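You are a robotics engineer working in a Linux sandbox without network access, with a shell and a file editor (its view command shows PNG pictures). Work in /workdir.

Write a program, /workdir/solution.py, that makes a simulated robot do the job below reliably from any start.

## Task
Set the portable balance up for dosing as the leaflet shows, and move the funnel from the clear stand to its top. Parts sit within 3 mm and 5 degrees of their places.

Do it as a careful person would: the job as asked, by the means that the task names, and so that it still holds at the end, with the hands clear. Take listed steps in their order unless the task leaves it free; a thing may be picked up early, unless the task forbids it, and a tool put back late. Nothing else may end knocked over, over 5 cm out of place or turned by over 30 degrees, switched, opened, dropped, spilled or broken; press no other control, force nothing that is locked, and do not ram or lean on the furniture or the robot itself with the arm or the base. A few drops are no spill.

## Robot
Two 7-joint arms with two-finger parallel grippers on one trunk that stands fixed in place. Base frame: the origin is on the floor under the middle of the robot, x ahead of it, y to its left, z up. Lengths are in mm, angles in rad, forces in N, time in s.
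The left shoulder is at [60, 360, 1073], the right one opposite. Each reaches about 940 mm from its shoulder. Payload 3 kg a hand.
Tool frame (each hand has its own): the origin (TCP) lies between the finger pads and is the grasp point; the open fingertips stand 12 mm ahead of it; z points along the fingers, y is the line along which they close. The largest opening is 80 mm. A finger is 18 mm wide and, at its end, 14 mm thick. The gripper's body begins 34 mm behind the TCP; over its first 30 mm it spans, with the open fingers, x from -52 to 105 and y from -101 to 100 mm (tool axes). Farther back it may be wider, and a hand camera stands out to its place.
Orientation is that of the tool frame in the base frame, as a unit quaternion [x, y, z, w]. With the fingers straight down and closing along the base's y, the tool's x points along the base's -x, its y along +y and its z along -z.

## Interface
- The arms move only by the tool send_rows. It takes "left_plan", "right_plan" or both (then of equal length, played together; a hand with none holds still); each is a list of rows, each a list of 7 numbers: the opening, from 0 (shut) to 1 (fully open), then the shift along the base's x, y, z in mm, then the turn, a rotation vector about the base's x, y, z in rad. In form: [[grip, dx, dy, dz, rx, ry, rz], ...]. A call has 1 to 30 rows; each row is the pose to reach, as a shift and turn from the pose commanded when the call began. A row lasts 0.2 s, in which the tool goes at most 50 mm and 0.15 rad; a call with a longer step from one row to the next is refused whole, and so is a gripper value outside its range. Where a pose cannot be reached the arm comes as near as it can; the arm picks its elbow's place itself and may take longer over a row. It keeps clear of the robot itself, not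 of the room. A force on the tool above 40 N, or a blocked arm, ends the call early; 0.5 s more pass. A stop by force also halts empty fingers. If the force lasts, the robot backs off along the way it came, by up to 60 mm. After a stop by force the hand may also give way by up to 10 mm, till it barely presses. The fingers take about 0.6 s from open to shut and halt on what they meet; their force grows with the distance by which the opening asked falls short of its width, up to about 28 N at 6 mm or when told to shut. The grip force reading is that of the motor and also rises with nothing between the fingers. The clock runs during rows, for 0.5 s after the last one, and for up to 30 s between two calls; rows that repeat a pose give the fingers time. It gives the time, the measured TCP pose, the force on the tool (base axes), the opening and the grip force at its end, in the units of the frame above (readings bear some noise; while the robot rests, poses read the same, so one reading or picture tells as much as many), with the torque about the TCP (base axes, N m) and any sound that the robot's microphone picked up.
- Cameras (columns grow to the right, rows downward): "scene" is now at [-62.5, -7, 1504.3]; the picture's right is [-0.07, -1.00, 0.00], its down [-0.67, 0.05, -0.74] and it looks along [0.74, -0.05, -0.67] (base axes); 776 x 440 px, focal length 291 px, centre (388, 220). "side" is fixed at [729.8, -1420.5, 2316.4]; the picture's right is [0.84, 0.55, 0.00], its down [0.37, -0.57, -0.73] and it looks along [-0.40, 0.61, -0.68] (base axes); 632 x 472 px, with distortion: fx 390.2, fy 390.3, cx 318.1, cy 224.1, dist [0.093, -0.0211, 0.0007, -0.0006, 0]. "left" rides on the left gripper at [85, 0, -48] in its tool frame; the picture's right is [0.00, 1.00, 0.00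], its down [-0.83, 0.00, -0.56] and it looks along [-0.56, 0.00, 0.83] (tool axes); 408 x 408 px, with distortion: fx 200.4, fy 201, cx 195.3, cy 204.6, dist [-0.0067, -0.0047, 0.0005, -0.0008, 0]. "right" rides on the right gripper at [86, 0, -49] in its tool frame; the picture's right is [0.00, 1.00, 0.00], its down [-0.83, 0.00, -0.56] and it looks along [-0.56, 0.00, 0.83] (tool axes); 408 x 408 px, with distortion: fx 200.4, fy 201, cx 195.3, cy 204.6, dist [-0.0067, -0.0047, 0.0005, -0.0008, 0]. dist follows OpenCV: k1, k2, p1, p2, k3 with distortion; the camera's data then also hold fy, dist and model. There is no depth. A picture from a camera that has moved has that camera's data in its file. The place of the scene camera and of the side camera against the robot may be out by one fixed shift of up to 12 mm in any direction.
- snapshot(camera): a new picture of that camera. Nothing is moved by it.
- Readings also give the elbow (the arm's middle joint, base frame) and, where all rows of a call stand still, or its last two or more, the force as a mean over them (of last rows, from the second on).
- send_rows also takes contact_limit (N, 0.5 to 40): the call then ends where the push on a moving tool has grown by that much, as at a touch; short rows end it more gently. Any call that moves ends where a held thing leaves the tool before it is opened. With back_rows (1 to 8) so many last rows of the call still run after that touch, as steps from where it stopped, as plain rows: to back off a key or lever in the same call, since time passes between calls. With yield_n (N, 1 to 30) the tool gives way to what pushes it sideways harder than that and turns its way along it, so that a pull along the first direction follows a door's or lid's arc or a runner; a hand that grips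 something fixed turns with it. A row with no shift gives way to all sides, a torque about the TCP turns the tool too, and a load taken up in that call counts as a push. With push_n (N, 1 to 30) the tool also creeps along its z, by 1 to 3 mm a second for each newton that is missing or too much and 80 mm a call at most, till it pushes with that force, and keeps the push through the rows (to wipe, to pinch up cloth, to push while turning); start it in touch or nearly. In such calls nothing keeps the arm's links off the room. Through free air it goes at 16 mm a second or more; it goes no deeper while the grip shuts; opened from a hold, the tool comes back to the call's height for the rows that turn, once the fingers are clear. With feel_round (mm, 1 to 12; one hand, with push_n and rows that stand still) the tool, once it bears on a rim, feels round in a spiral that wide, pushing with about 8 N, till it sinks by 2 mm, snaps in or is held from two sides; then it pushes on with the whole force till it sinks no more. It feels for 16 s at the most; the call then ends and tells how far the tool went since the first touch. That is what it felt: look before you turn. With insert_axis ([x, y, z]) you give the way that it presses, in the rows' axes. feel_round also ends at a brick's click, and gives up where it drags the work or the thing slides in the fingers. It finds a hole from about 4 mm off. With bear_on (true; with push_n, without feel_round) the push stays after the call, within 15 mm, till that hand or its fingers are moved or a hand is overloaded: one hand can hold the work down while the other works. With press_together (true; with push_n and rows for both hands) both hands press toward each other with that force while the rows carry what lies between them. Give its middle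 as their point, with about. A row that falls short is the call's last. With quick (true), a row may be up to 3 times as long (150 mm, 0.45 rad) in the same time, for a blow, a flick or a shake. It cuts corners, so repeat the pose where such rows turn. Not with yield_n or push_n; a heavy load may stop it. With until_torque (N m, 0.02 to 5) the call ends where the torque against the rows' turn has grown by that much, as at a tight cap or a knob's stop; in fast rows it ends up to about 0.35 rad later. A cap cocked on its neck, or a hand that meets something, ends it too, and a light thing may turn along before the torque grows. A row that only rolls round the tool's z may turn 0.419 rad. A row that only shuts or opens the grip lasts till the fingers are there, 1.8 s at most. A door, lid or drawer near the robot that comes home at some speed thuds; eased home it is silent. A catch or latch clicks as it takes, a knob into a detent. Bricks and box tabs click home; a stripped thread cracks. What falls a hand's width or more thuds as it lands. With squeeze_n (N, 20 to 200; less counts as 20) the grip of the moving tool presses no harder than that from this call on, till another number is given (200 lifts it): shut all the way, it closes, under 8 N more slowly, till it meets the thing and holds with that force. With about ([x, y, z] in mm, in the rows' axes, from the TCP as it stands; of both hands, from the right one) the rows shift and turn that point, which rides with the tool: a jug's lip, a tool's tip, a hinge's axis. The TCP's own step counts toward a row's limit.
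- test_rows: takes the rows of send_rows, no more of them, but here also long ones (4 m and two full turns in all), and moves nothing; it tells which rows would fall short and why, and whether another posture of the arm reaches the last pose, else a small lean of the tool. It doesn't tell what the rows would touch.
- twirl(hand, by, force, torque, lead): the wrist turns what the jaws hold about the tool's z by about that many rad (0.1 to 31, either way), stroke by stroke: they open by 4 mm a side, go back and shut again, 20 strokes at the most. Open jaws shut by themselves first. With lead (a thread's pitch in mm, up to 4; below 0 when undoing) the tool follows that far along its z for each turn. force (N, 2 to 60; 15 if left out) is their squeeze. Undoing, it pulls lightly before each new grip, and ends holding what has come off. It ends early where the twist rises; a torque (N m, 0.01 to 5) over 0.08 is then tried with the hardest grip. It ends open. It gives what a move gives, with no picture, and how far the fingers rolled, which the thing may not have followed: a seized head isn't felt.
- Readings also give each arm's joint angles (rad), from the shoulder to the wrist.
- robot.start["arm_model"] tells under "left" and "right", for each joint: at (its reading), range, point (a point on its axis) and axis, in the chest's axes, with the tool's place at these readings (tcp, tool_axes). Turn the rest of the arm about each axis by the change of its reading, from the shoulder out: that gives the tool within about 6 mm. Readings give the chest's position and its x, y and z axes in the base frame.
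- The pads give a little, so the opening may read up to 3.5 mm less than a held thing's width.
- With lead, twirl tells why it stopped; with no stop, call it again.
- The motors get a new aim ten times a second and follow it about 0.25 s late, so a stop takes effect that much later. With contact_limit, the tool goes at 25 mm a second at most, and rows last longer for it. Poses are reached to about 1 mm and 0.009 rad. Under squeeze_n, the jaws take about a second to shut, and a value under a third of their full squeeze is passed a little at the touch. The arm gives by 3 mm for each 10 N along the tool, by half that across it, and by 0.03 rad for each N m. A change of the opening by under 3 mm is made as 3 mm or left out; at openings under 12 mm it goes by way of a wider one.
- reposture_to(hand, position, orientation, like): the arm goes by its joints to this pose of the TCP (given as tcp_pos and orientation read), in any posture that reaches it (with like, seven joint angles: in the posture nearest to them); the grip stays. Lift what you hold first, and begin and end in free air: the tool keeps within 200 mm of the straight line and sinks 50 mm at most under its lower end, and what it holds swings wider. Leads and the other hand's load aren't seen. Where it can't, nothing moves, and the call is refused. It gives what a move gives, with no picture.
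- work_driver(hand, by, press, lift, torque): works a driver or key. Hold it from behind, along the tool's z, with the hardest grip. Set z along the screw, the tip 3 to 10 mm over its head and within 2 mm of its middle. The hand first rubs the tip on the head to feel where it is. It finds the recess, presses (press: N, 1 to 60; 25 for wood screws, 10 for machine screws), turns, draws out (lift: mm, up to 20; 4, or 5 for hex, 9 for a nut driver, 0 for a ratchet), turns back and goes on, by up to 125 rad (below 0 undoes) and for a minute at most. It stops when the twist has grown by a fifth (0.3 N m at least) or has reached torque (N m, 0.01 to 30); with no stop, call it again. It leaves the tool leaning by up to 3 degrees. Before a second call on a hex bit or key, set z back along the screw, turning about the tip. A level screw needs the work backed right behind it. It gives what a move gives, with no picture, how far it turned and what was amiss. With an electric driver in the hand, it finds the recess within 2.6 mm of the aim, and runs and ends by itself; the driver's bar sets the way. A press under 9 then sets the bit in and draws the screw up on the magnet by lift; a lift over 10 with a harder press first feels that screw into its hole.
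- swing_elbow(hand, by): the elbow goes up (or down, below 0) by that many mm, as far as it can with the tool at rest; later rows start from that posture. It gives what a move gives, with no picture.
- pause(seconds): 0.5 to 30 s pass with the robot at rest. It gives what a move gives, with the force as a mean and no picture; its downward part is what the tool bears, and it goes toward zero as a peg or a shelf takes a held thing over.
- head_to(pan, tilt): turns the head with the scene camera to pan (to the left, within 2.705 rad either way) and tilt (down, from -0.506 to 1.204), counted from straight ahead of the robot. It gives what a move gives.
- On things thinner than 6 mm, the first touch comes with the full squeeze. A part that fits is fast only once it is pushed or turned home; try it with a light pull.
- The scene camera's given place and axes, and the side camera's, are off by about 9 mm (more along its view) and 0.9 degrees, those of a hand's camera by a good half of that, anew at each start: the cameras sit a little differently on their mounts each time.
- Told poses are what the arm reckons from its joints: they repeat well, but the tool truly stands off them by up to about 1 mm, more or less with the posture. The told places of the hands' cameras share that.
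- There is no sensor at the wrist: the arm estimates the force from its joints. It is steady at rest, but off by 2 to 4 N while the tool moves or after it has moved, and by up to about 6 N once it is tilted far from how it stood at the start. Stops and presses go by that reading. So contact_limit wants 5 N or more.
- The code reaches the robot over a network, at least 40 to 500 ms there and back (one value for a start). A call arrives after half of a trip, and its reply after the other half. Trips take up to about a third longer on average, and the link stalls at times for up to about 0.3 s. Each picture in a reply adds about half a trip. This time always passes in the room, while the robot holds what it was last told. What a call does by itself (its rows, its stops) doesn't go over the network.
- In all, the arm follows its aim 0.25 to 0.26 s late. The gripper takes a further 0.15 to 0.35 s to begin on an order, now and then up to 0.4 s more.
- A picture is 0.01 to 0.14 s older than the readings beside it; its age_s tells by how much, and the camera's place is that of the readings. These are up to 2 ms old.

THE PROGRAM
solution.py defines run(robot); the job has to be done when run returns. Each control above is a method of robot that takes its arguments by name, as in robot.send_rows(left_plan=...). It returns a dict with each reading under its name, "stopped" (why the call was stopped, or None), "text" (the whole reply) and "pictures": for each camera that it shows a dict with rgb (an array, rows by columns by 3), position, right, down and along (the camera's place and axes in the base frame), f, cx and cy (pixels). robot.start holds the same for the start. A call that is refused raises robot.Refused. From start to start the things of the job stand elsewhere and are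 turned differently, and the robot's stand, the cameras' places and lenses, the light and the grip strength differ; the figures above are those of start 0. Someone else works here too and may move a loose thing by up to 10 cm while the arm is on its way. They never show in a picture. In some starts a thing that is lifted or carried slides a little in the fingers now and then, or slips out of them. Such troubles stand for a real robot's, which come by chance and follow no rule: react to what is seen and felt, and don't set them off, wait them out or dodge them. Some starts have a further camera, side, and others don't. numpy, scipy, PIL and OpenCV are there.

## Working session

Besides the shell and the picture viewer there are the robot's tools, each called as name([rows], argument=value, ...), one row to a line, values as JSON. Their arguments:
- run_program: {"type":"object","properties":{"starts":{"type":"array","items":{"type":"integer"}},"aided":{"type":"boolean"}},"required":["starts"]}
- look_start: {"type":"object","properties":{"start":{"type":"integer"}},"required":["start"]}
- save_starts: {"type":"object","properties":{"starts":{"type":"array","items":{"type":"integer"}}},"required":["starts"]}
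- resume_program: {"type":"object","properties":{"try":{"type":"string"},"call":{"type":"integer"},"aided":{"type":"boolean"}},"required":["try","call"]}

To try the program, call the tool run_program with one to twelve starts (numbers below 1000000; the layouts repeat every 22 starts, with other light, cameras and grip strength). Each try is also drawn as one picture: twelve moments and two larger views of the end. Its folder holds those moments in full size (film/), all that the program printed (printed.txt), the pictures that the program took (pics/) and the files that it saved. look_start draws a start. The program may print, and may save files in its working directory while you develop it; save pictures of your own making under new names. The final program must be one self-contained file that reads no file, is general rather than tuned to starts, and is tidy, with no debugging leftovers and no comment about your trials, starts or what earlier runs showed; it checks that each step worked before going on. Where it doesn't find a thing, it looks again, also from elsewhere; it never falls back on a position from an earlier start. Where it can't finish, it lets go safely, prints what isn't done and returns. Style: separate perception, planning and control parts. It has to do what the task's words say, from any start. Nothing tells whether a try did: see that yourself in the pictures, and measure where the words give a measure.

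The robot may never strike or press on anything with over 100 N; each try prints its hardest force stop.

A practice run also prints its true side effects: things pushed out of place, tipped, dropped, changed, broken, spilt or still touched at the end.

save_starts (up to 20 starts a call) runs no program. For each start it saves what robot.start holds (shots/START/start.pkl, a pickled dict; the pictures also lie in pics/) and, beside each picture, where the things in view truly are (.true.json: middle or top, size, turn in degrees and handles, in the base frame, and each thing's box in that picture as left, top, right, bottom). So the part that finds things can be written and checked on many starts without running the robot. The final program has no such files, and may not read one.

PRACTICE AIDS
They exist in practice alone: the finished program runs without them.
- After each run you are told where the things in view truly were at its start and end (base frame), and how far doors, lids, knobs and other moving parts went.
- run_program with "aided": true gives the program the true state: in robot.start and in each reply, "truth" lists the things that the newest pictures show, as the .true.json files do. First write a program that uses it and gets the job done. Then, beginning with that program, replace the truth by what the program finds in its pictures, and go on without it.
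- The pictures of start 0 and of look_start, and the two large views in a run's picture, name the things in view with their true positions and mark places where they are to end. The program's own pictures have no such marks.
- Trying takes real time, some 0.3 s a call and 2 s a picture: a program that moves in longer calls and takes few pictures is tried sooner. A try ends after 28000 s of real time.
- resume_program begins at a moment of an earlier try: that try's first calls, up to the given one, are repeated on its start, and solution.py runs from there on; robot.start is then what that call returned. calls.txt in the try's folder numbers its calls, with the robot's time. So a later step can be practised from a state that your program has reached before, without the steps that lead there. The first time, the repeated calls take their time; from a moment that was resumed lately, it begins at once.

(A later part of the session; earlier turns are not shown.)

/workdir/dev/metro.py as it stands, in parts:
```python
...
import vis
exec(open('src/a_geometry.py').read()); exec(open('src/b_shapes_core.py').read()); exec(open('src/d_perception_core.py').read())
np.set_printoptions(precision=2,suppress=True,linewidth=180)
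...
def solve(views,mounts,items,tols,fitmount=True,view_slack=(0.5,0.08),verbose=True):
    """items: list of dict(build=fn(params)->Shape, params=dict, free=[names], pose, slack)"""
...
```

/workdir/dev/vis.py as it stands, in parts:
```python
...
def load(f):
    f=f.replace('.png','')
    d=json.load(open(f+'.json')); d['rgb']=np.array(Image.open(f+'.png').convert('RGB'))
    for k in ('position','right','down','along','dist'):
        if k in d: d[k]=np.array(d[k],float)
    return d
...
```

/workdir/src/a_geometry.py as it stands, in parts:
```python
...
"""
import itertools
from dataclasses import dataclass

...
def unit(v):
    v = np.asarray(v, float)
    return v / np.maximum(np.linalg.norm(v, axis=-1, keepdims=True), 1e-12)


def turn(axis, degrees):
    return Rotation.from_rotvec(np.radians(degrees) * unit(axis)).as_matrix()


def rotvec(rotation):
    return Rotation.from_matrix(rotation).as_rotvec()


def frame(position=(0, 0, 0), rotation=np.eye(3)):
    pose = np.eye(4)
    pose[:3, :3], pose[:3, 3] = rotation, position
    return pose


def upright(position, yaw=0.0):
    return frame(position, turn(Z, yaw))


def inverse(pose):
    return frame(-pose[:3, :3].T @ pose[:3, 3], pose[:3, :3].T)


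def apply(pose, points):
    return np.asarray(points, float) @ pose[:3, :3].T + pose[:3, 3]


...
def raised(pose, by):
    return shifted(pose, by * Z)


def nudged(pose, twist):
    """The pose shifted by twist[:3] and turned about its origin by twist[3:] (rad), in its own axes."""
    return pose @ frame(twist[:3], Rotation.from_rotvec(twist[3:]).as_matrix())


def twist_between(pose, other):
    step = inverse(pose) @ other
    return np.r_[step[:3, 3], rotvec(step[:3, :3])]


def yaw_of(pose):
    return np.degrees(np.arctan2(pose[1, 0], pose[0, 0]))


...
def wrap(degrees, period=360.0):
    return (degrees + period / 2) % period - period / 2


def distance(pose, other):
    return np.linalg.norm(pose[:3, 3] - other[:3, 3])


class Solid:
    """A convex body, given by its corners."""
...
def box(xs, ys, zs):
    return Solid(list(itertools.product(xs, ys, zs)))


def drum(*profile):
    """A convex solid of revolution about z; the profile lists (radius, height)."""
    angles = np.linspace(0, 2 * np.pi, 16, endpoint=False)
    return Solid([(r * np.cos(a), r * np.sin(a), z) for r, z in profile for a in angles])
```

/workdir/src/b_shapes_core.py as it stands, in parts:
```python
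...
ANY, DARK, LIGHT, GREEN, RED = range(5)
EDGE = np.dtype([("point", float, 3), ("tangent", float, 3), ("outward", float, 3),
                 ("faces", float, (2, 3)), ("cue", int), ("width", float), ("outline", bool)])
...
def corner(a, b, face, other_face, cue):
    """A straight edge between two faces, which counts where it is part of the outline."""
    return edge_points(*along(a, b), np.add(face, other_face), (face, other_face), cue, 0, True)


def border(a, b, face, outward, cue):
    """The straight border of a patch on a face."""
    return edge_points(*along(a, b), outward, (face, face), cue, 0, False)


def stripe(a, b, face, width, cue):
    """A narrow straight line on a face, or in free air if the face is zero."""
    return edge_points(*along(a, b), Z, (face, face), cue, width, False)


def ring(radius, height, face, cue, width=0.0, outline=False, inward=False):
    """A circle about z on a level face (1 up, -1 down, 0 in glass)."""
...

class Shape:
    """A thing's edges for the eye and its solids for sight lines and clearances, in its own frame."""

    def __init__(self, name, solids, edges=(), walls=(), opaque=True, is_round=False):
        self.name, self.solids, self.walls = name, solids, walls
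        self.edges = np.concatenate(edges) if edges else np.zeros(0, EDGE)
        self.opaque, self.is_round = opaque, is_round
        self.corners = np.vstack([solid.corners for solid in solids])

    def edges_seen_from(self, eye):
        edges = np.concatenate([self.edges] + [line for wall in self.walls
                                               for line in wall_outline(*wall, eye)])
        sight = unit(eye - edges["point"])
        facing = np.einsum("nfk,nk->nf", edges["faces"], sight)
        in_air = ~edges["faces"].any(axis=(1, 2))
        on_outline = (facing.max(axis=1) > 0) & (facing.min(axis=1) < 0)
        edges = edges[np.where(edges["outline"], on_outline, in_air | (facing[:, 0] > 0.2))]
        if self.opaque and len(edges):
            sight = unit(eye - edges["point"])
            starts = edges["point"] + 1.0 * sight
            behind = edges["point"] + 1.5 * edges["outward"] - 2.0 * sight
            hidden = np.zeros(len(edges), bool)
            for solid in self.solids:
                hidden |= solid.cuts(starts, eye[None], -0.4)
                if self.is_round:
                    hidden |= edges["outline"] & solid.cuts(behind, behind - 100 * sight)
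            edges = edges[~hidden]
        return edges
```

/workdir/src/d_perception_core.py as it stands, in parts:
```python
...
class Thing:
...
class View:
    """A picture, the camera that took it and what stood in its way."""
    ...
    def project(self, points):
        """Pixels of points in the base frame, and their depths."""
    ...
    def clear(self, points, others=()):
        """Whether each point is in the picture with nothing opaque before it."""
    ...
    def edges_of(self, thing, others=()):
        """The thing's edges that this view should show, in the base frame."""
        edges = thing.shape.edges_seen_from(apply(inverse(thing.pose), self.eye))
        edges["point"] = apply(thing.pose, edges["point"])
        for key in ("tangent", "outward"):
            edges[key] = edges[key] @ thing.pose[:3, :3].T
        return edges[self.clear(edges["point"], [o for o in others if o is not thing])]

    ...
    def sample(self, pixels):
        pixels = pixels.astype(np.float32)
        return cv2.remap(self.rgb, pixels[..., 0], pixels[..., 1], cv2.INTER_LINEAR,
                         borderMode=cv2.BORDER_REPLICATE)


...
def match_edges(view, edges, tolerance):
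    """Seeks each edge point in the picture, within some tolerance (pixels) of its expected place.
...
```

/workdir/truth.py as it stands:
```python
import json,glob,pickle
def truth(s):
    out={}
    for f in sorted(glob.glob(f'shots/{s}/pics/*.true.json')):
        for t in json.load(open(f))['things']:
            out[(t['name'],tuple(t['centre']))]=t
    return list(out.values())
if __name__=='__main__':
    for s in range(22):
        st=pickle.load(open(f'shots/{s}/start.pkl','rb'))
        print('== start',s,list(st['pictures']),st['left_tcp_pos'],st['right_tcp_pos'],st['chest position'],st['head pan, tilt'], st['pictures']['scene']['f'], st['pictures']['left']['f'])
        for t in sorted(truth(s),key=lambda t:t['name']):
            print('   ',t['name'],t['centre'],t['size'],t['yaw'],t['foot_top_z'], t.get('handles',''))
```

```bash
cd /workdir && python3 - <<'E'
s=open('src/b_shapes_core.py').read()
old=s[s.index("class Shape:"):s.index("    def edges_seen_from")]
new='''class Shape:
    """What a thing looks like and the room that it takes, in its own frame (z up from its foot).

    The marks are the few level edges by which it is sought from above. It looks the same after a
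    turn by the period, which is zero for a round thing."""

    def __init__(self, name, solids, edges=(), walls=(), marks=(), opaque=True, period=360):
        self.name, self.solids, self.walls = name, solids, walls
        self.edges, self.marks = (np.concatenate([np.zeros(0, EDGE), *e]) for e in (edges, marks))
        self.opaque, self.period = opaque, period
        self.corners = np.vstack([solid.corners for solid in solids])
        self.height = self.corners[:, 2].max()

    @functools.cached_property
    def skin(self):
        return np.vstack([solid.skin(7.0) for solid in self.solids])

'''
s=s.replace(old,new).replace("if self.is_round:","if not self.period:")
open('src/b_shapes_core.py','w').write(s)
s=open('src/a_geometry.py').read().replace("import itertools\n","import functools\nimport itertools\n")
open('src/a_geometry.py','w').write(s)
E
cat > src/c_shapes.py <<'E'
SIDES = ((X, Y), (Y, -X), (-X, -Y), (-Y, X))
DECK, POST_TOP, POST_INNER, POST_OUTER, SLOT = 45.7, 146.0, 49.2, 63.2, 57.1
PANE_FOOT_IN_RACK, PANE_PITCH = 8.0, 40.0


def balance_shape():
    """The origin lies under the spindle, and the display is on the side of -x."""
    body = [(x, k * y, z) for k in (-1, 1) for x, y, z in
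            ((-136, 76, 0), (76, 76, 0), (-136, 74, 19), (76, 76, 25), (-76, 70, 43), (-68, 70, DECK),
             (70, 70, DECK))]
    solids, edges = [Solid(body)], []
    faces = ((POST_OUTER, 1), (POST_INNER, -1))
    for u, v in SIDES:
        solids.append(Solid([a * u + b * v + z * Z for a, _ in faces for b, _ in faces
                             for z in (DECK, POST_TOP)]))
        for (a, out_a), (b, out_b) in itertools.product(faces, faces):
            foot = a * u + b * v
            edges.append(corner(foot + (DECK + 2) * Z, foot + (POST_TOP - 3) * Z, out_a * u, out_b * v, DARK))
        for p, q in ((u, v), (v, u)):
            foot = SLOT * p + POST_INNER * q
            edges.append(stripe(foot + (DECK + 4) * Z, foot + (POST_TOP - 8) * Z, -q, 4, DARK))
    tray = [border(47.2 * u - 40 * v + DECK * Z, 47.2 * u + 40 * v + DECK * Z, Z, u, DARK) for u, v in SIDES]
    high, low, left, right = np.array([-86.95, 0, 39.65]), np.array([-112.35, 0, 29.7]), 57.3 * Y, -13.3 * Y
    up = unit(high - low)
    sides = ((high + left, high + right, up), (low + left, low + right, -up),
             (high + left, low + left, Y), (high + right, low + right, -Y))
    display = [border(a, b, np.cross(up, Y), outward, DARK) for a, b, outward in sides]
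    green = [border((a - 2 * outward) * (1, 1, 0) + 35 * Z, (b - 2 * outward) * (1, 1, 0) + 35 * Z, Z,
                    outward, GREEN) for a, b, outward in sides]
    return Shape("balance", solids, edges + tray + display + [ring(12.8, 47, 1, ANY)], marks=green + tray)


def pan_shape():
    return Shape("pan", [drum((28, 0), (28, 13)), drum((16.5, 13), (16.5, 26))],
                 [ring(27.65, 0.6, -1, DARK, outline=True), ring(27.65, 12.7, 1, DARK, outline=True),
                  ring(15.9, 26, 1, DARK, outline=True)],
                 [((27.65, 2), (27.65, 12), DARK), ((16.2, 15), (16.2, 25), DARK)],
                 [ring(28.5, 7, 1, DARK)], period=0)


def vial_shape():
    rim = ring(8.75, 57.3, 1, LIGHT, width=2.5)
    return Shape("vial", [drum((12.4, 0), (12.4, 39), (9.5, 57))],
                 [rim, ring(12.3, 19.8, -1, RED, outline=True)],
                 [((12.1, 3), (12.1, 17), GREEN), ((12.5, 21), (12.5, 34), ANY), ((11.8, 39), (8.8, 47), GREEN)],
                 [rim], opaque=False, period=0)


def pane_shape():
    """The pane spans x and z, and its green band is at the top."""
    top = [stripe((-51, 0, 96.9), (51, 0, 96.9), 0 * Z, 3.5, GREEN)]
    ends = [border((k * 53.25, -1, 96.9), (k * 53.25, 1, 96.9), 0 * Z, k * X, GREEN) for k in (-1, 1)]
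    sides = [stripe((k * 52.8, 0, 22), (k * 52.8, 0, 92), 0 * Z, 3, GREEN) for k in (-1, 1)]
    return Shape("pane", [box((-53, 53), (-1.5, 1.5), (0, 98))], top + 3 * ends + sides,
                 marks=top + 3 * ends, opaque=False, period=180)


def lid_shape():
    lines, edges = [], [ring(24.5, 28.9, 1, LIGHT), ring(17.4, 28.9, 1, DARK)]
    for u, v in SIDES:
        middle, rim = 59.15 * u + 12.8 * Z, 67.9 * u + 12.8 * Z
        lines.append(stripe(middle - 50 * v, middle + 50 * v, Z, 3.5, RED))
        edges.append(corner(rim - 66 * v, rim + 66 * v, Z, u, ANY))
    return Shape("lid", [box((-68, 68), (-68, 68), (0, 12.8)), drum((24.5, 13), (24.5, 29))],
                 lines + edges, marks=lines, period=90)


def cup_shape():
    return Shape("cup", [drum((17, 0), (17, 20)), drum((24, 20), (24, 42))],
                 [ring(23.75, 42, 1, DARK, outline=True), ring(23.75, 20, -1, DARK, outline=True),
                  ring(16.5, 0.8, -1, DARK, outline=True)],
                 [((23.75, 21), (23.75, 41), DARK), ((16.85, 4), (16.85, 19), DARK)],
                 [ring(25, 32, 1, DARK)], period=0)


def funnel_shape():
    rim = ring(27.1, 91.8, 1, LIGHT, width=2.0)
    return Shape("funnel", [drum((4.2, 0), (4.2, 44)), drum((4.2, 44), (26, 80), (28, 92))], [rim],
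                 [((4.1, 2), (4.1, 38), GREEN), ((5, 47), (21.1, 76), GREEN)], [rim], opaque=False, period=0)


@functools.cache
def hand_shape(opening):
    """The gripper with its camera and the last link, in the tool frame."""
    body = [(j * x, k * 102, z) for x, z in ((14, -34), (24, -45), (31, -75), (31, -126))
            for j in (-1, 1) for k in (-1, 1)]
    solids = [Solid(body), box((-52, -28), (-16, 16), (-92, -52)), box((70, 105), (-16, 16), (-70, -34)),
              box((28, 70), (-6, 6), (-62, -48)), drum((52, -126), (52, -280))]
    for k in (-1, 1):
        for sections in (((9, 0, 14, 12), (9, 0, 15, -6)), ((9, 5, 16, -6), (11, 9, 27, -34))):
            solids.append(Solid([(j * x, k * (opening / 2 + y), z) for x, *ys, z in sections
                                 for j in (-1, 1) for y in ys]))
    return Shape("hand", solids)


BALANCE, PAN, VIAL, PANE = balance_shape(), pan_shape(), vial_shape(), pane_shape()
LID, CUP, FUNNEL = lid_shape(), cup_shape(), funnel_shape()
RACK = Shape("rack", [box((-42, 42), (-84, 84), (0, 28))], opaque=False)
STAND = Shape("stand", [box((-72, 72), (-38, 38), (0, 84))], opaque=False)
FOREARM = Shape("forearm", [drum((45, -60), (75, -25), (70, 400))])

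# The height of each part's foot over the bench while it waits for its turn.
WAITING_HEIGHT = {BALANCE: 0, PAN: 0, VIAL: 0, PANE: PANE_FOOT_IN_RACK, LID: 0, CUP: 64, FUNNEL: 24}


E
cat > src/f_planning_core.py <<'E'
# ======================================================================================
# Planning
# ======================================================================================

SIDE_SIGN = {"left": 1, "right": -1}
FINGERS_DOWN = np.diag([-1.0, 1.0, -1.0])
CAMERA_IN_TOOL = frame((85.5, 0, -48.5), np.array([[0, 1, 0], [-0.8265, 0, -0.563], [-0.563, 0, 0.8265]]).T)
CAMERA_PITCH = 34.3
UPPER_ARM, LOWER_ARM, WRIST_OFFSET, TOOL_LENGTH = 326.6, 392.8, 88.0, 207.0
ROLL_RANGE = (-192, 100)


def tool_turn(heading, tilt, lean=0.0):
    """The tool's orientation. Untilted, the fingers point down and the camera looks toward the
    heading. The tilt swings the fingers toward the heading, about the line along which they close."""
    return Rotation.from_euler("ZYX", (heading, -tilt, lean), degrees=True).as_matrix() @ FINGERS_DOWN


def looking_at(target, away, heading, pitch):
    """The tool pose that has its camera that far from the target, pitched that far from straight down."""
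    rotation = tool_turn(heading, pitch - CAMERA_PITCH)
    camera = frame(rotation=rotation) @ CAMERA_IN_TOOL
    return frame(target - away * camera[:3, 2] - camera[:3, 3], rotation)


def forearm_thing(wrist, elbow):
    axis = unit(elbow - wrist)
    across = unit(np.cross(Z, axis))
    return Thing(FOREARM, frame(wrist, np.c_[across, np.cross(axis, across), axis]))


class Reach:
    """Where one arm can go with its elbow up."""

    def __init__(self, side, shoulder):
        self.sign, self.shoulder = SIDE_SIGN[side], np.asarray(shoulder, float)

    def spare(self, pose):
        """How much farther the arm could stretch."""
        to_shoulder = self.shoulder - apply(pose, -TOOL_LENGTH * Z)
        axial = to_shoulder @ pose[:3, 2]
        radial = np.sqrt(max(to_shoulder @ to_shoulder - axial ** 2, 0))
        return UPPER_ARM + LOWER_ARM - np.hypot(axial, radial - WRIST_OFFSET)

    def wrist_and_elbow(self, pose):
        flange, axis = apply(pose, -TOOL_LENGTH * Z), pose[:3, 2]
        elbow = self.shoulder
        for _ in range(2):
            back = elbow - flange
            wrist = flange + WRIST_OFFSET * unit(back - (back @ axis) * axis)
            line = wrist - self.shoulder
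            length = np.linalg.norm(line)
            part = (UPPER_ARM ** 2 - LOWER_ARM ** 2 + length ** 2) / (2 * length)
            up = unit(Z - line * line[2] / length ** 2)
            elbow = self.shoulder + part * line / length + np.sqrt(max(UPPER_ARM ** 2 - part ** 2, 0)) * up
        return wrist, elbow

    def angles(self, pose):
        """Heading, tilt and lean of the tool, with the heading counted the way that the wrist rolls."""
        heading, pitch, lean = Rotation.from_matrix(pose[:3, :3] @ FINGERS_DOWN).as_euler("ZYX", degrees=True)
        line = pose[:3, 3] - self.shoulder
        middle = np.degrees(np.arctan2(line[1], line[0])) + self.sign * np.mean(ROLL_RANGE)
        return np.array([middle + wrap(heading - middle), -pitch, lean])

    def allows(self, pose, spare):
        """Whether the pose is in reach, with the wrist's joints away from their ends."""
        if self.spare(pose) < spare:
            return False
        wrist, elbow = self.wrist_and_elbow(pose)
        forearm = unit(wrist - elbow) @ pose[:3, :3]
        middle = np.mean(ROLL_RANGE)
        roll = middle + wrap(-self.sign * np.degrees(np.arctan2(forearm[1], -forearm[0])) - middle)
        return ROLL_RANGE[0] < roll < ROLL_RANGE[1] and forearm[2] < np.cos(np.radians(22))

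    def line(self, start, end, step=25.0, swing=6.0):
        """Poses from start (left out) to end, at most a step and a swing apart."""
        first, last = self.angles(start), self.angles(end)
        n = int(max(distance(start, end) / step, np.linalg.norm(last - first) / swing)) + 1
        return [frame(start[:3, 3] + k * (end - start)[:3, 3], tool_turn(*(first + k * (last - first))))
                for k in np.arange(1, n + 1) / n]


E
cat > src/g_control.py <<'E'
# ======================================================================================
# Control
# ======================================================================================

FULL_OPENING = 80.0
MOST_ROWS = 30


class Arm:
    """One arm: what it was last told and what it last reported."""

    def __init__(self, robot, side):
        self.robot, self.side = robot, side
        start = robot.start
        chest = frame(start["chest position"], np.array(start["chest axes"]).T)
        self.reach = Reach(side, apply(chest, start["arm_model"][side]["point"][0]))
        self.read(start)
        self.aim, self.opening = self.pose, self.width
        self.load = None

    def read(self, reply):
        def reading(name):
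            return np.array(reply[f"{self.side}_{name}"], float)
        self.pose = frame(reading("tcp_pos"), Rotation.from_quat(reading("orientation")).as_matrix())
        self.width, self.force, self.elbow = float(reading("grip_width")), reading("ft_force"), reading("elbow")

    def row_to(self, pose):
        return [float(v) for v in (self.opening / FULL_OPENING, *(pose - self.aim)[:3, 3],
                                   *rotvec(pose[:3, :3] @ self.aim[:3, :3].T))]

    def bodies(self):
        wrist, _ = self.reach.wrist_and_elbow(self.pose)
        return [Thing(hand_shape(round(self.width)), self.pose), forearm_thing(wrist, self.elbow)]


def drive(paths, **options):
    """Takes each arm through its poses, one a row and all together. Tells whether they got there."""
    length = max(map(len, paths.values()))
    paths = {arm: list(path) + [path[-1]] * (length - len(path)) for arm, path in paths.items()}
    robot = next(iter(paths)).robot
    for first in range(0, length, MOST_ROWS):
        parts = {arm: path[first:first + MOST_ROWS] for arm, path in paths.items()}
        plans = {f"{arm.side}_plan": [arm.row_to(pose) for pose in part] for arm, part in parts.items()}
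        reply = robot.send_rows(**plans, **options)
        arrived = not reply["stopped"]
        for arm, part in parts.items():
            arm.read(reply)
            miss = twist_between(arm.pose, part[-1])
            on_aim = np.linalg.norm(miss[:3]) < 5 and np.linalg.norm(miss[3:]) < 0.05
            arm.aim = part[-1] if on_aim and not reply["stopped"] else arm.pose
            arrived &= on_aim
        if not arrived:
            return False
    return True


E
cat > dev/build.sh <<'E'
#!/bin/sh
# usage: build.sh [extra dev files...]  -> solution.py
cd /workdir && cat src/*.py "$@" > solution.py && python3 -m py_compile solution.py
E
chmod +x dev/build.sh
cat > dev/x_survey.py <<'E'
def run(robot):
    np.set_printoptions(precision=2,suppress=True,linewidth=200)
    arms={s:Arm(robot,s) for s in SIDE_SIGN}
    SURVEY=[(740,230,400,0,20),(770,90,400,-35,34),(760,130,340,-85,38),(790,170,400,-140,14),(760,250,330,-185,0),(700,210,330,-185,20)]
    for side,arm in arms.items():
        k=SIDE_SIGN[side]; arm.opening=80
        for x,y,away,h,p in SURVEY:
            pose=looking_at(np.array([x,k*y,725.]),away,k*h,p)
            path=arm.reach.line(arm.aim,pose,45,8)
            ok=drive({arm:path})
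            w,e=arm.reach.wrist_and_elbow(arm.pose); f=unit(w-e)@arm.pose[:3,:3]
            rep=robot.pause(seconds=0.5)
            print(side,ok,pose[:3,3],'spare',round(arm.reach.spare(pose)),all(arm.reach.allows(q,8) for q in path),'roll',round(-k*np.degrees(np.arctan2(f[1],-f[0]))),'bend',round(np.degrees(np.arccos(f[2]))),np.degrees(rep[side+'_joint angles']).round(),e.round(),arm.elbow.round())
            robot.snapshot(camera=side)
        drive({arm:arm.reach.line(arm.aim,frame((520,k*330,1020),tool_turn(0,0)),45,8)})
E
dev/build.sh dev/x_survey.py
```

```text
(no output)
```

run_program(starts=[0,1,2,3])

```text
start 0: the program ran to its end; ended at 49 s after 38 calls; force stops 0; side effects: none; picture: runs/009_start0/film.png
truly, at the start (base frame, mm): black vial pan middle [618.0, -160.0, 738.0], turned -79.0 degrees; dosing vial middle [679.0, -326.0, 753.0], turned -109.0 degrees; glass pane middle [722.0, 281.0, 782.0], turned -3.0 degrees; glass pane middle [720.0, 241.0, 782.0], turned -3.0 degrees; glass pane middle [718.0, 201.0, 782.0], turned -3.0 degrees; glass pane middle [716.0, 161.0, 782.0], turned -3.0 degrees; shield lid middle [864.0, 125.0, 740.0], turned -85.0 degrees; black funnel cup middle [843.0, -267.0, 810.0], turned -74.0 degrees; powder funnel middle [862.0, -334.0, 795.0], turned -74.0 degrees; pane rack middle [719.0, 221.0, 739.0], turned -93.0 degrees; clear stand middle [853.0, -301.0, 767.0], turned -74.0 degrees; portable balance middle [780.0, -50.0, 798.0], turned -90.0 degrees
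truly, at the end (base frame, mm): black vial pan middle [618.0, -160.0, 738.0], turned -79.0 degrees; dosing vial middle [679.0, -326.0, 753.0], turned -109.0 degrees; glass pane middle [722.0, 281.0, 782.0], turned -3.0 degrees; glass pane middle [720.0, 241.0, 782.0], turned -3.0 degrees; glass pane middle [718.0, 201.0, 782.0], turned -3.0 degrees; glass pane middle [716.0, 161.0, 782.0], turned -3.0 degrees; shield lid middle [864.0, 125.0, 740.0], turned -85.0 degrees; black funnel cup middle [843.0, -267.0, 810.0], turned -74.0 degrees; powder funnel middle [862.0, -334.0, 795.0], turned -74.0 degrees; pane rack middle [719.0, 221.0, 739.0], turned -93.0 degrees; clear stand middle [853.0, -301.0, 767.0], turned -74.0 degrees
left True [ 674.31  230.   1032.87] spare 100 True roll 11 bend 94 [ 5. 25.  7. 88.  0. 81. 12.] [ 263.  320. 1326.] [ 265.  330. 1325.]
left True [ 656.78  169.28 1007.83] spare 162 True roll -17 bend 70 [  6.  17.  13. 106.  -5.  58. -14.] [ 222.  308. 1352.] [ 228.  324. 1351.]
left True [749.48 250.24 950.19] spare 107 True roll -78 bend 69 [ -6.  34.  17.  90.  -7.  57. -72.] [ 298.  326. 1294.] [ 303.  360. 1291.]
left True [ 815.4   191.31 1038.05] spare 58 True roll -120 bend 72 [   4.   39.   18.   72.  -32.   63. -111.] [ 308.  286. 1272.] [ 318.  317. 1269.]
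left True [716.65 253.79 966.76] spare 243 False roll -168 bend 15 [ -15.   21.   21.  121.  -47.    8. -138.] [ 236.  332. 1346.] [ 245.  380. 1342.]
left True [741.64 206.36 967.07] spare 152 True roll -171 bend 49 [ -18.   30.   34.  102.  -28.   41. -155.] [ 266.  312. 1322.] [ 283.  382. 1311.]
right True [ 674.31 -230.   1032.87] spare 99 True roll 11 bend 94 [ 7. 25.  5. 88.  1. 81. 12.] [ 263. -320. 1326.] [ 264. -327. 1326.]
right True [ 656.78 -169.28 1007.83] spare 161 True roll -17 bend 70 [  8.  17.  11. 105.  -4.  58. -15.] [ 223. -308. 1351.] [ 228. -321. 1351.]
right True [ 749.48 -250.24  950.19] spare 107 True roll -78 bend 68 [ -5.  34.  16.  90.  -6.  56. -73.] [ 297. -326. 1294.] [ 302. -357. 1292.]
right True [ 815.4  -191.31 1038.05] spare 57 True roll -120 bend 71 [   5.   39.   17.   72.  -31.   62. -111.] [ 307. -287. 1273.] [ 317. -316. 1270.]
right True [ 716.65 -253.79  966.76] spare 243 False roll -168 bend 15 [ -14.   21.   19.  121.  -46.    7. -139.] [ 237. -332. 1346.] [ 245. -377. 1342.]
right True [ 741.64 -206.36  967.07] spare 152 True roll -170 bend 49 [ -16.   30.   33.  102.  -27.   41. -155.] [ 265. -312. 1322.] [ 282. -378. 1312.]

start 1: the program ran to its end; ended at 51 s after 38 calls; force stops 0; side effects: none; picture: runs/009_start1/film.png
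truly, at the start (base frame, mm): black vial pan middle [615.0, -124.0, 738.0], turned -93.0 degrees; dosing vial middle [635.0, -288.0, 753.0], turned -89.0 degrees; glass pane middle [684.0, 237.0, 782.0], turned 15.0 degrees; glass pane middle [695.0, 199.0, 782.0], turned 15.0 degrees; glass pane middle [705.0, 160.0, 782.0], turned 15.0 degrees; glass pane middle [716.0, 122.0, 782.0], turned 15.0 degrees; shield lid middle [879.0, 203.0, 740.0], turned -91.0 degrees; black funnel cup middle [870.0, -246.0, 810.0], turned -120.0 degrees; powder funnel middle [835.0, -306.0, 795.0], turned -120.0 degrees; pane rack middle [700.0, 180.0, 739.0], turned -75.0 degrees; clear stand middle [852.0, -277.0, 767.0], turned -120.0 degrees; portable balance middle [780.0, -50.0, 798.0], turned -90.0 degrees
truly, at the end (base frame, mm): black vial pan middle [615.0, -124.0, 738.0], turned -93.0 degrees; dosing vial middle [635.0, -288.0, 753.0], turned -89.0 degrees; glass pane middle [684.0, 237.0, 782.0], turned 15.0 degrees; glass pane middle [695.0, 199.0, 782.0], turned 15.0 degrees; glass pane middle [705.0, 160.0, 782.0], turned 15.0 degrees; glass pane middle [716.0, 122.0, 782.0], turned 15.0 degrees; shield lid middle [879.0, 203.0, 740.0], turned -91.0 degrees; black funnel cup middle [870.0, -246.0, 810.0], turned -120.0 degrees; powder funnel middle [835.0, -306.0, 795.0], turned -120.0 degrees; pane rack middle [700.0, 180.0, 739.0], turned -75.0 degrees; clear stand middle [852.0, -277.0, 767.0], turned -120.0 degrees
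left True [ 674.31  230.   1032.87] spare 99 True roll 11 bend 94 [ 8. 25.  4. 88.  1. 81. 12.] [ 263.  321. 1325.] [ 264.  327. 1326.]
left True [ 656.78  169.28 1007.83] spare 161 True roll -17 bend 70 [  9.  17.  10. 105.  -4.  58. -15.] [ 223.  308. 1351.] [ 227.  320. 1351.]
left True [749.48 250.24 950.19] spare 107 True roll -78 bend 68 [ -4.  33.  15.  91.  -5.  56. -74.] [ 297.  326. 1295.] [ 301.  355. 1293.]
left True [ 815.4   191.31 1038.05] spare 58 True roll -120 bend 71 [   5.   39.   16.   72.  -30.   62. -111.] [ 307.  287. 1273.] [ 316.  314. 1271.]
left True [716.65 253.79 966.76] spare 243 False roll -169 bend 15 [ -14.   21.   19.  121.  -44.    7. -140.] [ 237.  332. 1346.] [ 245.  377. 1342.]
left True [741.64 206.36 967.07] spare 152 True roll -171 bend 49 [ -16.   30.   32.  102.  -27.   40. -155.] [ 266.  312. 1322.] [ 282.  377. 1312.]
right True [ 674.31 -230.   1032.87] spare 99 True roll 11 bend 94 [ 7. 25.  5. 88.  1. 82. 12.] [ 262. -320. 1326.] [ 264. -328. 1326.]
right True [ 656.78 -169.28 1007.83] spare 161 True roll -17 bend 70 [  8.  17.  11. 106.  -4.  58. -15.] [ 222. -308. 1352.] [ 226. -321. 1351.]
right True [ 749.48 -250.24  950.19] spare 106 True roll -78 bend 69 [ -4.  33.  15.  90.  -6.  56. -73.] [ 297. -326. 1295.] [ 301. -356. 1293.]
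right True [ 815.4  -191.31 1038.05] spare 57 True roll -119 bend 71 [   5.   39.   16.   72.  -31.   63. -111.] [ 307. -287. 1273.] [ 317. -315. 1270.]
right True [ 716.65 -253.79  966.76] spare 243 False roll -168 bend 15 [ -14.   21.   19.  121.  -45.    7. -139.] [ 237. -332. 1346.] [ 245. -377. 1342.]
right True [ 741.64 -206.36  967.07] spare 151 True roll -170 bend 50 [ -16.   30.   33.  102.  -27.   41. -155.] [ 266. -312. 1322.] [ 282. -378. 1312.]

start 2: the program ran to its end; ended at 44 s after 38 calls; force stops 0; side effects: none; picture: runs/009_start2/film.png
truly, at the start (base frame, mm): black vial pan middle [733.0, -240.0, 738.0], turned -108.0 degrees; dosing vial middle [735.0, -334.0, 753.0], turned -81.0 degrees; glass pane middle [737.0, 205.0, 782.0], turned -14.0 degrees; glass pane middle [728.0, 167.0, 782.0], turned -14.0 degrees; glass pane middle [719.0, 128.0, 782.0], turned -14.0 degrees; glass pane middle [709.0, 89.0, 782.0], turned -14.0 degrees; shield lid middle [909.0, 225.0, 740.0], turned -84.0 degrees; black funnel cup middle [842.0, -305.0, 810.0], turned -71.0 degrees; powder funnel middle [865.0, -371.0, 795.0], turned -71.0 degrees; pane rack middle [723.0, 147.0, 739.0], turned -104.0 degrees; clear stand middle [854.0, -339.0, 767.0], turned -71.0 degrees; portable balance middle [780.0, -50.0, 798.0], turned -90.0 degrees
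truly, at the end (base frame, mm): black vial pan middle [733.0, -240.0, 738.0], turned -108.0 degrees; dosing vial middle [735.0, -334.0, 753.0], turned -81.0 degrees; glass pane middle [737.0, 205.0, 782.0], turned -14.0 degrees; glass pane middle [728.0, 167.0, 782.0], turned -14.0 degrees; glass pane middle [719.0, 128.0, 782.0], turned -14.0 degrees; glass pane middle [709.0, 89.0, 782.0], turned -14.0 degrees; shield lid middle [909.0, 225.0, 740.0], turned -84.0 degrees; black funnel cup middle [842.0, -305.0, 810.0], turned -71.0 degrees; powder funnel middle [865.0, -371.0, 795.0], turned -71.0 degrees; pane rack middle [723.0, 147.0, 739.0], turned -104.0 degrees; clear stand middle [854.0, -339.0, 767.0], turned -71.0 degrees
left True [ 674.31  230.   1032.87] spare 100 True roll 11 bend 94 [ 7. 25.  5. 88.  1. 81. 12.] [ 262.  321. 1327.] [ 264.  329. 1326.]
left True [ 656.78  169.28 1007.83] spare 162 True roll -17 bend 70 [  8.  17.  11. 106.  -4.  58. -15.] [ 222.  308. 1352.] [ 226.  322. 1351.]
left True [749.48 250.24 950.19] spare 107 True roll -79 bend 68 [ -5.  34.  16.  91.  -6.  56. -73.] [ 297.  326. 1295.] [ 302.  357. 1292.]
left True [ 815.4   191.31 1038.05] spare 58 True roll -120 bend 71 [   5.   39.   17.   72.  -31.   62. -111.] [ 307.  287. 1275.] [ 316.  316. 1271.]
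left True [716.65 253.79 966.76] spare 243 False roll -168 bend 15 [ -14.   21.   19.  121.  -46.    7. -138.] [ 237.  332. 1346.] [ 244.  377. 1342.]
left True [741.64 206.36 967.07] spare 152 True roll -170 bend 49 [ -16.   30.   33.  102.  -27.   41. -155.] [ 266.  312. 1322.] [ 282.  379. 1311.]
right True [ 674.31 -230.   1032.87] spare 99 True roll 11 bend 94 [ 8. 25.  4. 88.  1. 81. 11.] [ 263. -320. 1326.] [ 264. -326. 1325.]
right True [ 656.78 -169.28 1007.83] spare 161 True roll -17 bend 70 [  9.  17.  10. 105.  -4.  58. -15.] [ 223. -308. 1351.] [ 227. -320. 1351.]
right True [ 749.48 -250.24  950.19] spare 107 True roll -79 bend 69 [ -4.  34.  15.  90.  -5.  57. -74.] [ 298. -326. 1294.] [ 303. -355. 1292.]
right True [ 815.4  -191.31 1038.05] spare 58 True roll -119 bend 71 [   5.   39.   16.   72.  -30.   62. -111.] [ 307. -287. 1273.] [ 316. -314. 1270.]
right True [ 716.65 -253.79  966.76] spare 243 False roll -169 bend 15 [ -14.   21.   19.  121.  -45.    7. -140.] [ 237. -332. 1346.] [ 244. -377. 1342.]
right True [ 741.64 -206.36  967.07] spare 152 True roll -170 bend 50 [ -16.   30.   32.  102.  -27.   41. -155.] [ 266. -312. 1322.] [ 282. -377. 1312.]

start 3: the program ran to its end; ended at 60 s after 38 calls; force stops 0; side effects: none; picture: runs/009_start3/film.png
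truly, at the start (base frame, mm): black vial pan middle [716.0, -259.0, 738.0], turned -91.0 degrees; dosing vial middle [661.0, -342.0, 753.0], turned -124.0 degrees; glass pane middle [626.0, 237.0, 782.0], turned 5.0 degrees; glass pane middle [629.0, 197.0, 782.0], turned 5.0 degrees; glass pane middle [633.0, 157.0, 782.0], turned 5.0 degrees; glass pane middle [636.0, 117.0, 782.0], turned 5.0 degrees; shield lid middle [834.0, 223.0, 740.0], turned -53.0 degrees; black funnel cup middle [858.0, -306.0, 810.0], turned -122.0 degrees; powder funnel middle [821.0, -366.0, 795.0], turned -122.0 degrees; pane rack middle [631.0, 177.0, 739.0], turned -85.0 degrees; clear stand middle [839.0, -337.0, 767.0], turned -122.0 degrees; portable balance middle [780.0, -50.0, 798.0], turned -90.0 degrees
truly, at the end (base frame, mm): black vial pan middle [716.0, -259.0, 738.0], turned -91.0 degrees; dosing vial middle [661.0, -342.0, 753.0], turned -124.0 degrees; glass pane middle [626.0, 237.0, 782.0], turned 5.0 degrees; glass pane middle [629.0, 197.0, 782.0], turned 5.0 degrees; glass pane middle [633.0, 157.0, 782.0], turned 5.0 degrees; glass pane middle [636.0, 117.0, 782.0], turned 5.0 degrees; shield lid middle [834.0, 223.0, 740.0], turned -53.0 degrees; black funnel cup middle [858.0, -306.0, 810.0], turned -122.0 degrees; powder funnel middle [821.0, -366.0, 795.0], turned -122.0 degrees; pane rack middle [631.0, 177.0, 739.0], turned -85.0 degrees; clear stand middle [839.0, -337.0, 767.0], turned -122.0 degrees
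left True [ 674.31  230.   1032.87] spare 100 True roll 11 bend 94 [ 7. 24.  5. 88.  1. 81. 12.] [ 262.  321. 1327.] [ 263.  327. 1327.]
left True [ 656.78  169.28 1007.83] spare 162 True roll -17 bend 70 [  8.  17.  10. 105.  -4.  58. -15.] [ 223.  308. 1351.] [ 227.  321. 1351.]
left True [749.48 250.24 950.19] spare 107 True roll -78 bend 69 [ -4.  34.  15.  90.  -6.  56. -74.] [ 298.  327. 1295.] [ 302.  356. 1292.]
left True [ 815.4   191.31 1038.05] spare 58 True roll -119 bend 71 [   5.   39.   16.   72.  -30.   63. -111.] [ 307.  287. 1274.] [ 316.  315. 1270.]
left True [716.65 253.79 966.76] spare 243 False roll -169 bend 15 [ -14.   21.   20.  121.  -44.    7. -140.] [ 236.  332. 1347.] [ 245.  378. 1342.]
left True [741.64 206.36 967.07] spare 152 True roll -171 bend 50 [ -16.   30.   33.  102.  -27.   41. -155.] [ 266.  312. 1322.] [ 282.  378. 1312.]
right True [ 674.31 -230.   1032.87] spare 99 True roll 11 bend 93 [ 7. 24.  5. 88.  1. 81. 12.] [ 261. -321. 1327.] [ 263. -328. 1327.]
right True [ 656.78 -169.28 1007.83] spare 161 True roll -17 bend 70 [  8.  17.  11. 105.  -4.  58. -14.] [ 223. -307. 1351.] [ 228. -321. 1350.]
right True [ 749.48 -250.24  950.19] spare 107 True roll -79 bend 69 [ -4.  34.  15.  90.  -6.  57. -73.] [ 298. -326. 1294.] [ 302. -356. 1292.]
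right True [ 815.4  -191.31 1038.05] spare 58 True roll -120 bend 71 [   5.   39.   16.   72.  -31.   63. -111.] [ 307. -287. 1274.] [ 317. -316. 1270.]
right True [ 716.65 -253.79  966.76] spare 243 False roll -168 bend 15 [ -13.   21.   19.  121.  -46.    7. -139.] [ 237. -332. 1346.] [ 245. -376. 1342.]
right True [ 741.64 -206.36  967.07] spare 152 True roll -170 bend 49 [ -16.   30.   33.  102.  -27.   40. -155.] [ 266. -312. 1322.] [ 282. -378. 1312.]
```

```bash
cd /workdir && cat > src/e_fit.py <<'E'


ON_BENCH = (8, 8, 0.05, 0.01, 0.01, 8)
VIEW_SLACK = (0.5, 0.5, 0.5, 0.08, 0.08, 0.08)
MOUNT_SLACK = (5, 5, 8, 0.6, 0.6, 0.6)
BENCH_SLACK = 15.0
COARSE_TO_FINE = (6, 4, 2.5, 1.5, 1, 0.5)


def spread(slack):
    """A slack (three shifts and three turns in the thing's own axes) in the units of a twist."""
    return np.r_[slack[:3], np.radians(slack[3:])]


def pixel_slopes(pose, points, gradient):
    """How each edge point's pixel moves along its normal when the pose is nudged."""
    gradient = gradient @ pose[:3, :3]
    return np.c_[gradient, np.cross(apply(inverse(pose), points), gradient)]


def pixel_tolerance(view, thing, tolerance):
    return float(np.clip(tolerance * view.focal[0] / distance(view.pose, thing.pose), 1, 12))


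def fit(views, slacks, others=(), tolerances=COARSE_TO_FINE, view_slack=None, mounts=None):
    """Moves the things, each within about its slack, till their edges lie on those in the pictures.

    With a view slack the views may give a little, too. With mounts, these and the height of the
    bench are fitted as well, and the result is how much higher the bench is than it was taken to be."""
    things = list(slacks)
    scene = things + [other for other in others if other not in slacks]
    priors = {thing: (thing.pose, slacks[thing]) for thing in things}
    if view_slack:
        priors.update({view: (np.eye(4), view_slack) for view in views})
    if mounts:
        priors.update({camera: (np.eye(4), MOUNT_SLACK) for camera in mounts})
    columns = {key: slice(6 * i, 6 * i + 6) for i, key in enumerate(priors)}
    stiffness = np.concatenate([spread(slack) for _, slack in priors.values()] + [[BENCH_SLACK]]) ** -2.0
    state = np.zeros(len(stiffness))
    view_poses = {view: view.told if mounts else view.pose for view in views}

    def current(key):
        return nudged(priors[key][0], state[columns[key]]) if key in priors else np.eye(4)

    def update():
        for thing in things:
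            thing.pose = raised(current(thing), state[-1])
        for view in views:
            view.pose = view_poses[view] @ current(view.camera) @ current(view)

    for camera in mounts or ():
        state[columns[camera]] = twist_between(np.eye(4), mounts[camera])
    for tolerance in tolerances:
        blocks = []
        for view, thing in itertools.product(views, things):
            edges = view.edges_of(thing, scene)
            if len(edges) < 6:
                continue
            pixels = pixel_tolerance(view, thing, tolerance)
            found, weight, gradient = match_edges(view, edges, pixels)
            slopes = np.zeros((len(edges), len(state)))
            slopes[:, columns[thing]] = pixel_slopes(thing.pose, edges["point"], gradient)
            for key in {view, view.camera} & set(priors):
                slopes[:, columns[key]] = -pixel_slopes(view.pose, edges["point"], gradient)
            slopes[:, -1] = gradient[:, 2] if mounts else 0
            seen = np.isfinite(found)
            blocks.append((slopes[seen], found[seen], weight[seen], np.full(seen.sum(), 0.6 * pixels)))
        if not blocks:
            break
        slopes, found, weight, scatter = map(np.concatenate, zip(*blocks))
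        step = np.zeros(len(state))
        for loose in (3, 1.5, 1, 1):
            weighted = slopes.T * (weight / (1 + ((found - slopes @ step) / (loose * scatter)) ** 2))
            step = np.linalg.solve(weighted @ slopes + np.diag(stiffness), weighted @ found - stiffness * state)
        state += step
        update()
    for camera in mounts or ():
        mounts[camera] = current(camera)
    return state[-1]


def support(views, thing, others=()):
    """The share of the thing's edges that the pictures show just where they should be."""
    matched, expected = 0.0, 0.0
    for view in views:
        edges = view.edges_of(thing, others)
        if len(edges):
            pixels = pixel_tolerance(view, thing, 0.7)
            found, weight, _ = match_edges(view, edges, pixels)
            matched += np.nansum(weight * np.exp(-(found / pixels) ** 2))
            expected += np.minimum(view.across(edges)[3], 1).sum()
    return matched / (expected + 10)


MAP_STEP = 2.0
DIRECTIONS = 16
CLEAR_CONTRAST = 0.05


def mark_maps(views, grid, cue, width, tolerance):
    """For each direction, a map of how plainly the views show a mark on the level grid of points."""
    total, count = np.zeros((DIRECTIONS, *grid.shape[:2]), np.float32), 0.5
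    window = np.ones((2 * round(tolerance / MAP_STEP) + 1,) * 2, np.uint8)
    for view in views:
        coarse = grid[::4, ::4]
        seen = view.clear(coarse.reshape(-1, 3)).reshape(coarse.shape[:2]).astype(np.float32)
        seen = cv2.resize(cv2.erode(seen, np.ones((3, 3))), grid.shape[1::-1], interpolation=cv2.INTER_NEAREST)
        image = cv2.GaussianBlur(view.sample(view.project(grid)[0]) @ CUE_MIX[cue].astype(np.float32), (0, 0), 0.6)

        def beside(angle):
            offset = (width / 2 + 3) / MAP_STEP * np.array([np.sin(angle), np.cos(angle)])
            return cv2.warpAffine(image, np.c_[np.eye(2), -offset], image.shape[::-1],
                                  borderMode=cv2.BORDER_REPLICATE)

        around = [beside(2 * np.pi * k / DIRECTIONS) for k in range(DIRECTIONS)]
        for k in range(DIRECTIONS):
            out, left, back, right = (around[(k + i * DIRECTIONS // 4) % DIRECTIONS] for i in range(4))
            contrast = image - np.maximum(out, back) if width else back - out
            contrast = np.maximum(contrast - 0.7 * np.abs(left - right), 0)
            total[k] += seen * cv2.dilate(contrast / (contrast + CLEAR_CONTRAST), window)
        count = count + seen
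    return total / count


def search(views, shape, foot, area, tolerance, most=5):
    """The likeliest upright poses of the shape, with its foot at that height and within the area
    (least and greatest x and y). Its marks may lie off by the tolerance."""
    pad = int(np.hypot(*shape.marks["point"][:, :2].T).max() / MAP_STEP) + 2
    xs, ys = (np.arange(low - pad * MAP_STEP, high + pad * MAP_STEP, MAP_STEP) for low, high in area)
    yaws = np.arange(0, shape.period or 1, 4.0)
    size = len(xs) - 2 * pad, len(ys) - 2 * pad
    scores = np.zeros((len(yaws), *size), np.float32)
    kinds = np.c_[shape.marks["point"][:, 2], shape.marks["cue"], shape.marks["width"]].round(1)
    for kind in np.unique(kinds, axis=0):
        marks = shape.marks[(kinds == kind).all(axis=1)]
        marks = marks[::len(marks) // 48 + 1]
        grid = np.stack(np.meshgrid(xs, ys, [foot + kind[0]], indexing="ij"), axis=-1)[:, :, 0]
        maps = mark_maps(views, grid, int(kind[1]), kind[2], tolerance)
        normals = np.cross(marks["tangent"], Z) if kind[2] else marks["outward"]
        for score, yaw in zip(scores, yaws):
            cells = np.round(apply(upright((0, 0, 0), yaw), marks["point"])[:, :2] / MAP_STEP).astype(int) + pad
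            angles = np.degrees(np.arctan2(normals[:, 1], normals[:, 0])) + yaw
            for (i, j), k in zip(cells, np.round(angles * DIRECTIONS / 360).astype(int) % DIRECTIONS):
                score += maps[k, i:i + size[0], j:j + size[1]] / len(marks)
    best = cv2.GaussianBlur(scores.max(axis=0), (0, 0), 1.0)
    peaks = np.argwhere(best == maximum_filter(best, size=15))
    peaks = sorted(peaks, key=lambda peak: -best[tuple(peak)])[:most]
    return [upright((xs[i + pad], ys[j + pad], foot), yaws[scores[:, i, j].argmax()]) for i, j in peaks]


E
cat > dev/off.py <<'E'
"""Offline helpers: loads the sources and a try's pictures."""
import sys,glob,json,time,pickle; sys.path[:0]=['/workdir/dev','/workdir']
import vis
from truth import truth
exec(''.join(open(f).read() for f in sorted(glob.glob('/workdir/src/*.py'))))
np.set_printoptions(precision=2,suppress=True,linewidth=180)
def mkview(f,mount=np.eye(4),opening=80):
    p=vis.load(f); cam='left' if 'left' in f else 'right'
    v=View(cam,p,mount); v.file=f; v.raw=p['rgb']
    v.blockers=[Thing(hand_shape(opening),v.told@inverse(CAMERA_IN_TOOL))]
    return v
NAMES={'black vial pan':PAN,'dosing vial':VIAL,'glass pane':PANE,'shield lid':LID,'black funnel cup':CUP,'powder funnel':FUNNEL,'portable balance':BALANCE}
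def true_poses(start):
    out={}
    for t in truth(start%22):
        if t['name'] in NAMES:
            s=NAMES[t['name']]; p=upright((*t['centre'][:2],t['foot_top_z'][0]),t['yaw'])
            if s is BALANCE: p=upright(p[:3,3],t['yaw']+90)@frame((30,0,0))
            out.setdefault(s,[]).append(p)
    return out
def overlay(v,things,scale=2):
    im=cv2.resize(v.raw,None,fx=scale,fy=scale,interpolation=cv2.INTER_CUBIC)
    for t in things:
        e=v.edges_of(t,things)
        if not len(e): continue
        off,w,g=match_edges(v,e,1.0); px,_=v.project(e['point'])
        for p,o in zip(px,off):
            c=(0,255,0) if abs(o)<0.7 else (255,255,0) if abs(o)<1.5 else (255,0,0)
            cv2.circle(im,tuple(np.round(((p+0.5)*scale-0.5)*8).astype(int)),7,c,-1,cv2.LINE_AA,3)
    return im[::-1,::-1]
def grid(ims,cols,out):
    ims=list(ims)
    while len(ims)%cols: ims.append(np.zeros_like(ims[0]))
    cv2.imwrite(out,np.vstack([np.hstack(ims[i:i+cols]) for i in range(0,len(ims),cols)])[...,::-1])
E
cat > dev/t_search.py <<'E'
exec(open('/workdir/dev/off.py').read())
for d in sys.argv[1:]:
    s=int(d.split('start')[1].strip('/')); T=true_poses(s)
    views=[mkview(f) for f in sorted(glob.glob(d+'/pics/*t.png')) if '/000_' not in f]
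    print(d)
    for shape in (BALANCE,LID,PANE,PAN,CUP,FUNNEL,VIAL):
        t0=time.time()
        c=search(views,shape,725+WAITING_HEIGHT[shape],((540,1020),(-520,420)),4,6)
        print('  ',shape.name,'%.1fs'%(time.time()-t0),[(int(min(distance(p,q) for q in T[shape])),int(wrap(yaw_of(p)-yaw_of(T[shape][0]),shape.period or 1e-3))) for p in c])
E
python3 dev/t_search.py runs/009_start{0,1,2,3}
```

```text
runs/009_start0
   balance 2.6s [(542, 0), (540, 0), (538, 0), (536, 0), (535, 0), (533, 0)]
   lid 0.8s [(721, -5), (720, -5), (718, -5), (716, -5), (714, -5), (712, -5)]
   pane 1.4s [(703, 3), (701, 3), (699, 3), (697, 3), (695, 3), (693, 3)]
   pan 0.6s [(368, 0), (366, 0), (364, 0), (362, 0), (360, 0), (358, 0)]
   cup 0.5s [(394, 0), (393, 0), (392, 0), (390, 0), (389, 0), (388, 0)]
   funnel 0.6s [(371, 0), (370, 0), (369, 0), (368, 0), (367, 0), (366, 0)]
   vial 0.6s [(238, 0), (237, 0), (235, 0), (233, 0), (232, 0), (230, 0)]
runs/009_start1
   balance 2.3s [(542, 0), (540, 0), (538, 0), (536, 0), (535, 0), (533, 0)]
   lid 0.8s [(798, 1), (796, 1), (794, 1), (793, 1), (791, 1), (789, 1)]
   pane 1.2s [(665, -15), (663, -15), (661, -15), (659, -15), (657, -15), (656, -15)]
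   pan 0.6s [(403, 0), (401, 0), (399, 0), (397, 0), (395, 0), (393, 0)]
   cup 0.5s [(428, 0), (427, 0), (426, 0), (425, 0), (423, 0), (422, 0)]
   funnel 0.5s [(364, 0), (363, 0), (362, 0), (360, 0), (359, 0), (358, 0)]
   vial 0.5s [(250, 0), (248, 0), (247, 0), (245, 0), (243, 0), (241, 0)]
runs/009_start2
   balance 2.0s [(542, 0), (540, 0), (538, 0), (536, 0), (535, 0), (533, 0)]
   lid 0.9s [(831, -6), (829, -6), (827, -6), (826, -6), (824, -6), (822, -6)]
   pane 1.3s [(632, 14), (630, 14), (628, 14), (626, 14), (624, 14), (622, 14)]
   pan 0.6s [(340, 0), (338, 0), (336, 0), (335, 0), (333, 0), (331, 0)]
   cup 0.6s [(370, 0), (369, 0), (368, 0), (367, 0), (366, 0), (365, 0)]
   funnel 0.6s [(357, 0), (356, 0), (355, 0), (355, 0), (354, 0), (353, 0)]
   vial 0.5s [(269, 0), (268, 0), (266, 0), (265, 0), (264, 0), (262, 0)]
runs/009_start3
   balance 2.0s [(542, 0), (540, 0), (538, 0), (536, 0), (535, 0), (533, 0)]
   lid 0.8s [(799, -37), (797, -37), (795, -37), (793, -37), (791, -37), (789, -37)]
   pane 1.2s [(644, -5), (642, -5), (640, -5), (638, -5), (636, -5), (634, -5)]
   pan 0.5s [(314, 0), (313, 0), (311, 0), (309, 0), (308, 0), (306, 0)]
   cup 0.5s [(383, 0), (382, 0), (381, 0), (379, 0), (378, 0), (377, 0)]
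   funnel 0.5s [(320, 0), (319, 0), (318, 0), (317, 0), (316, 0), (315, 0)]
   vial 0.5s [(215, 0), (213, 0), (211, 0), (210, 0), (208, 0), (207, 0)]
```

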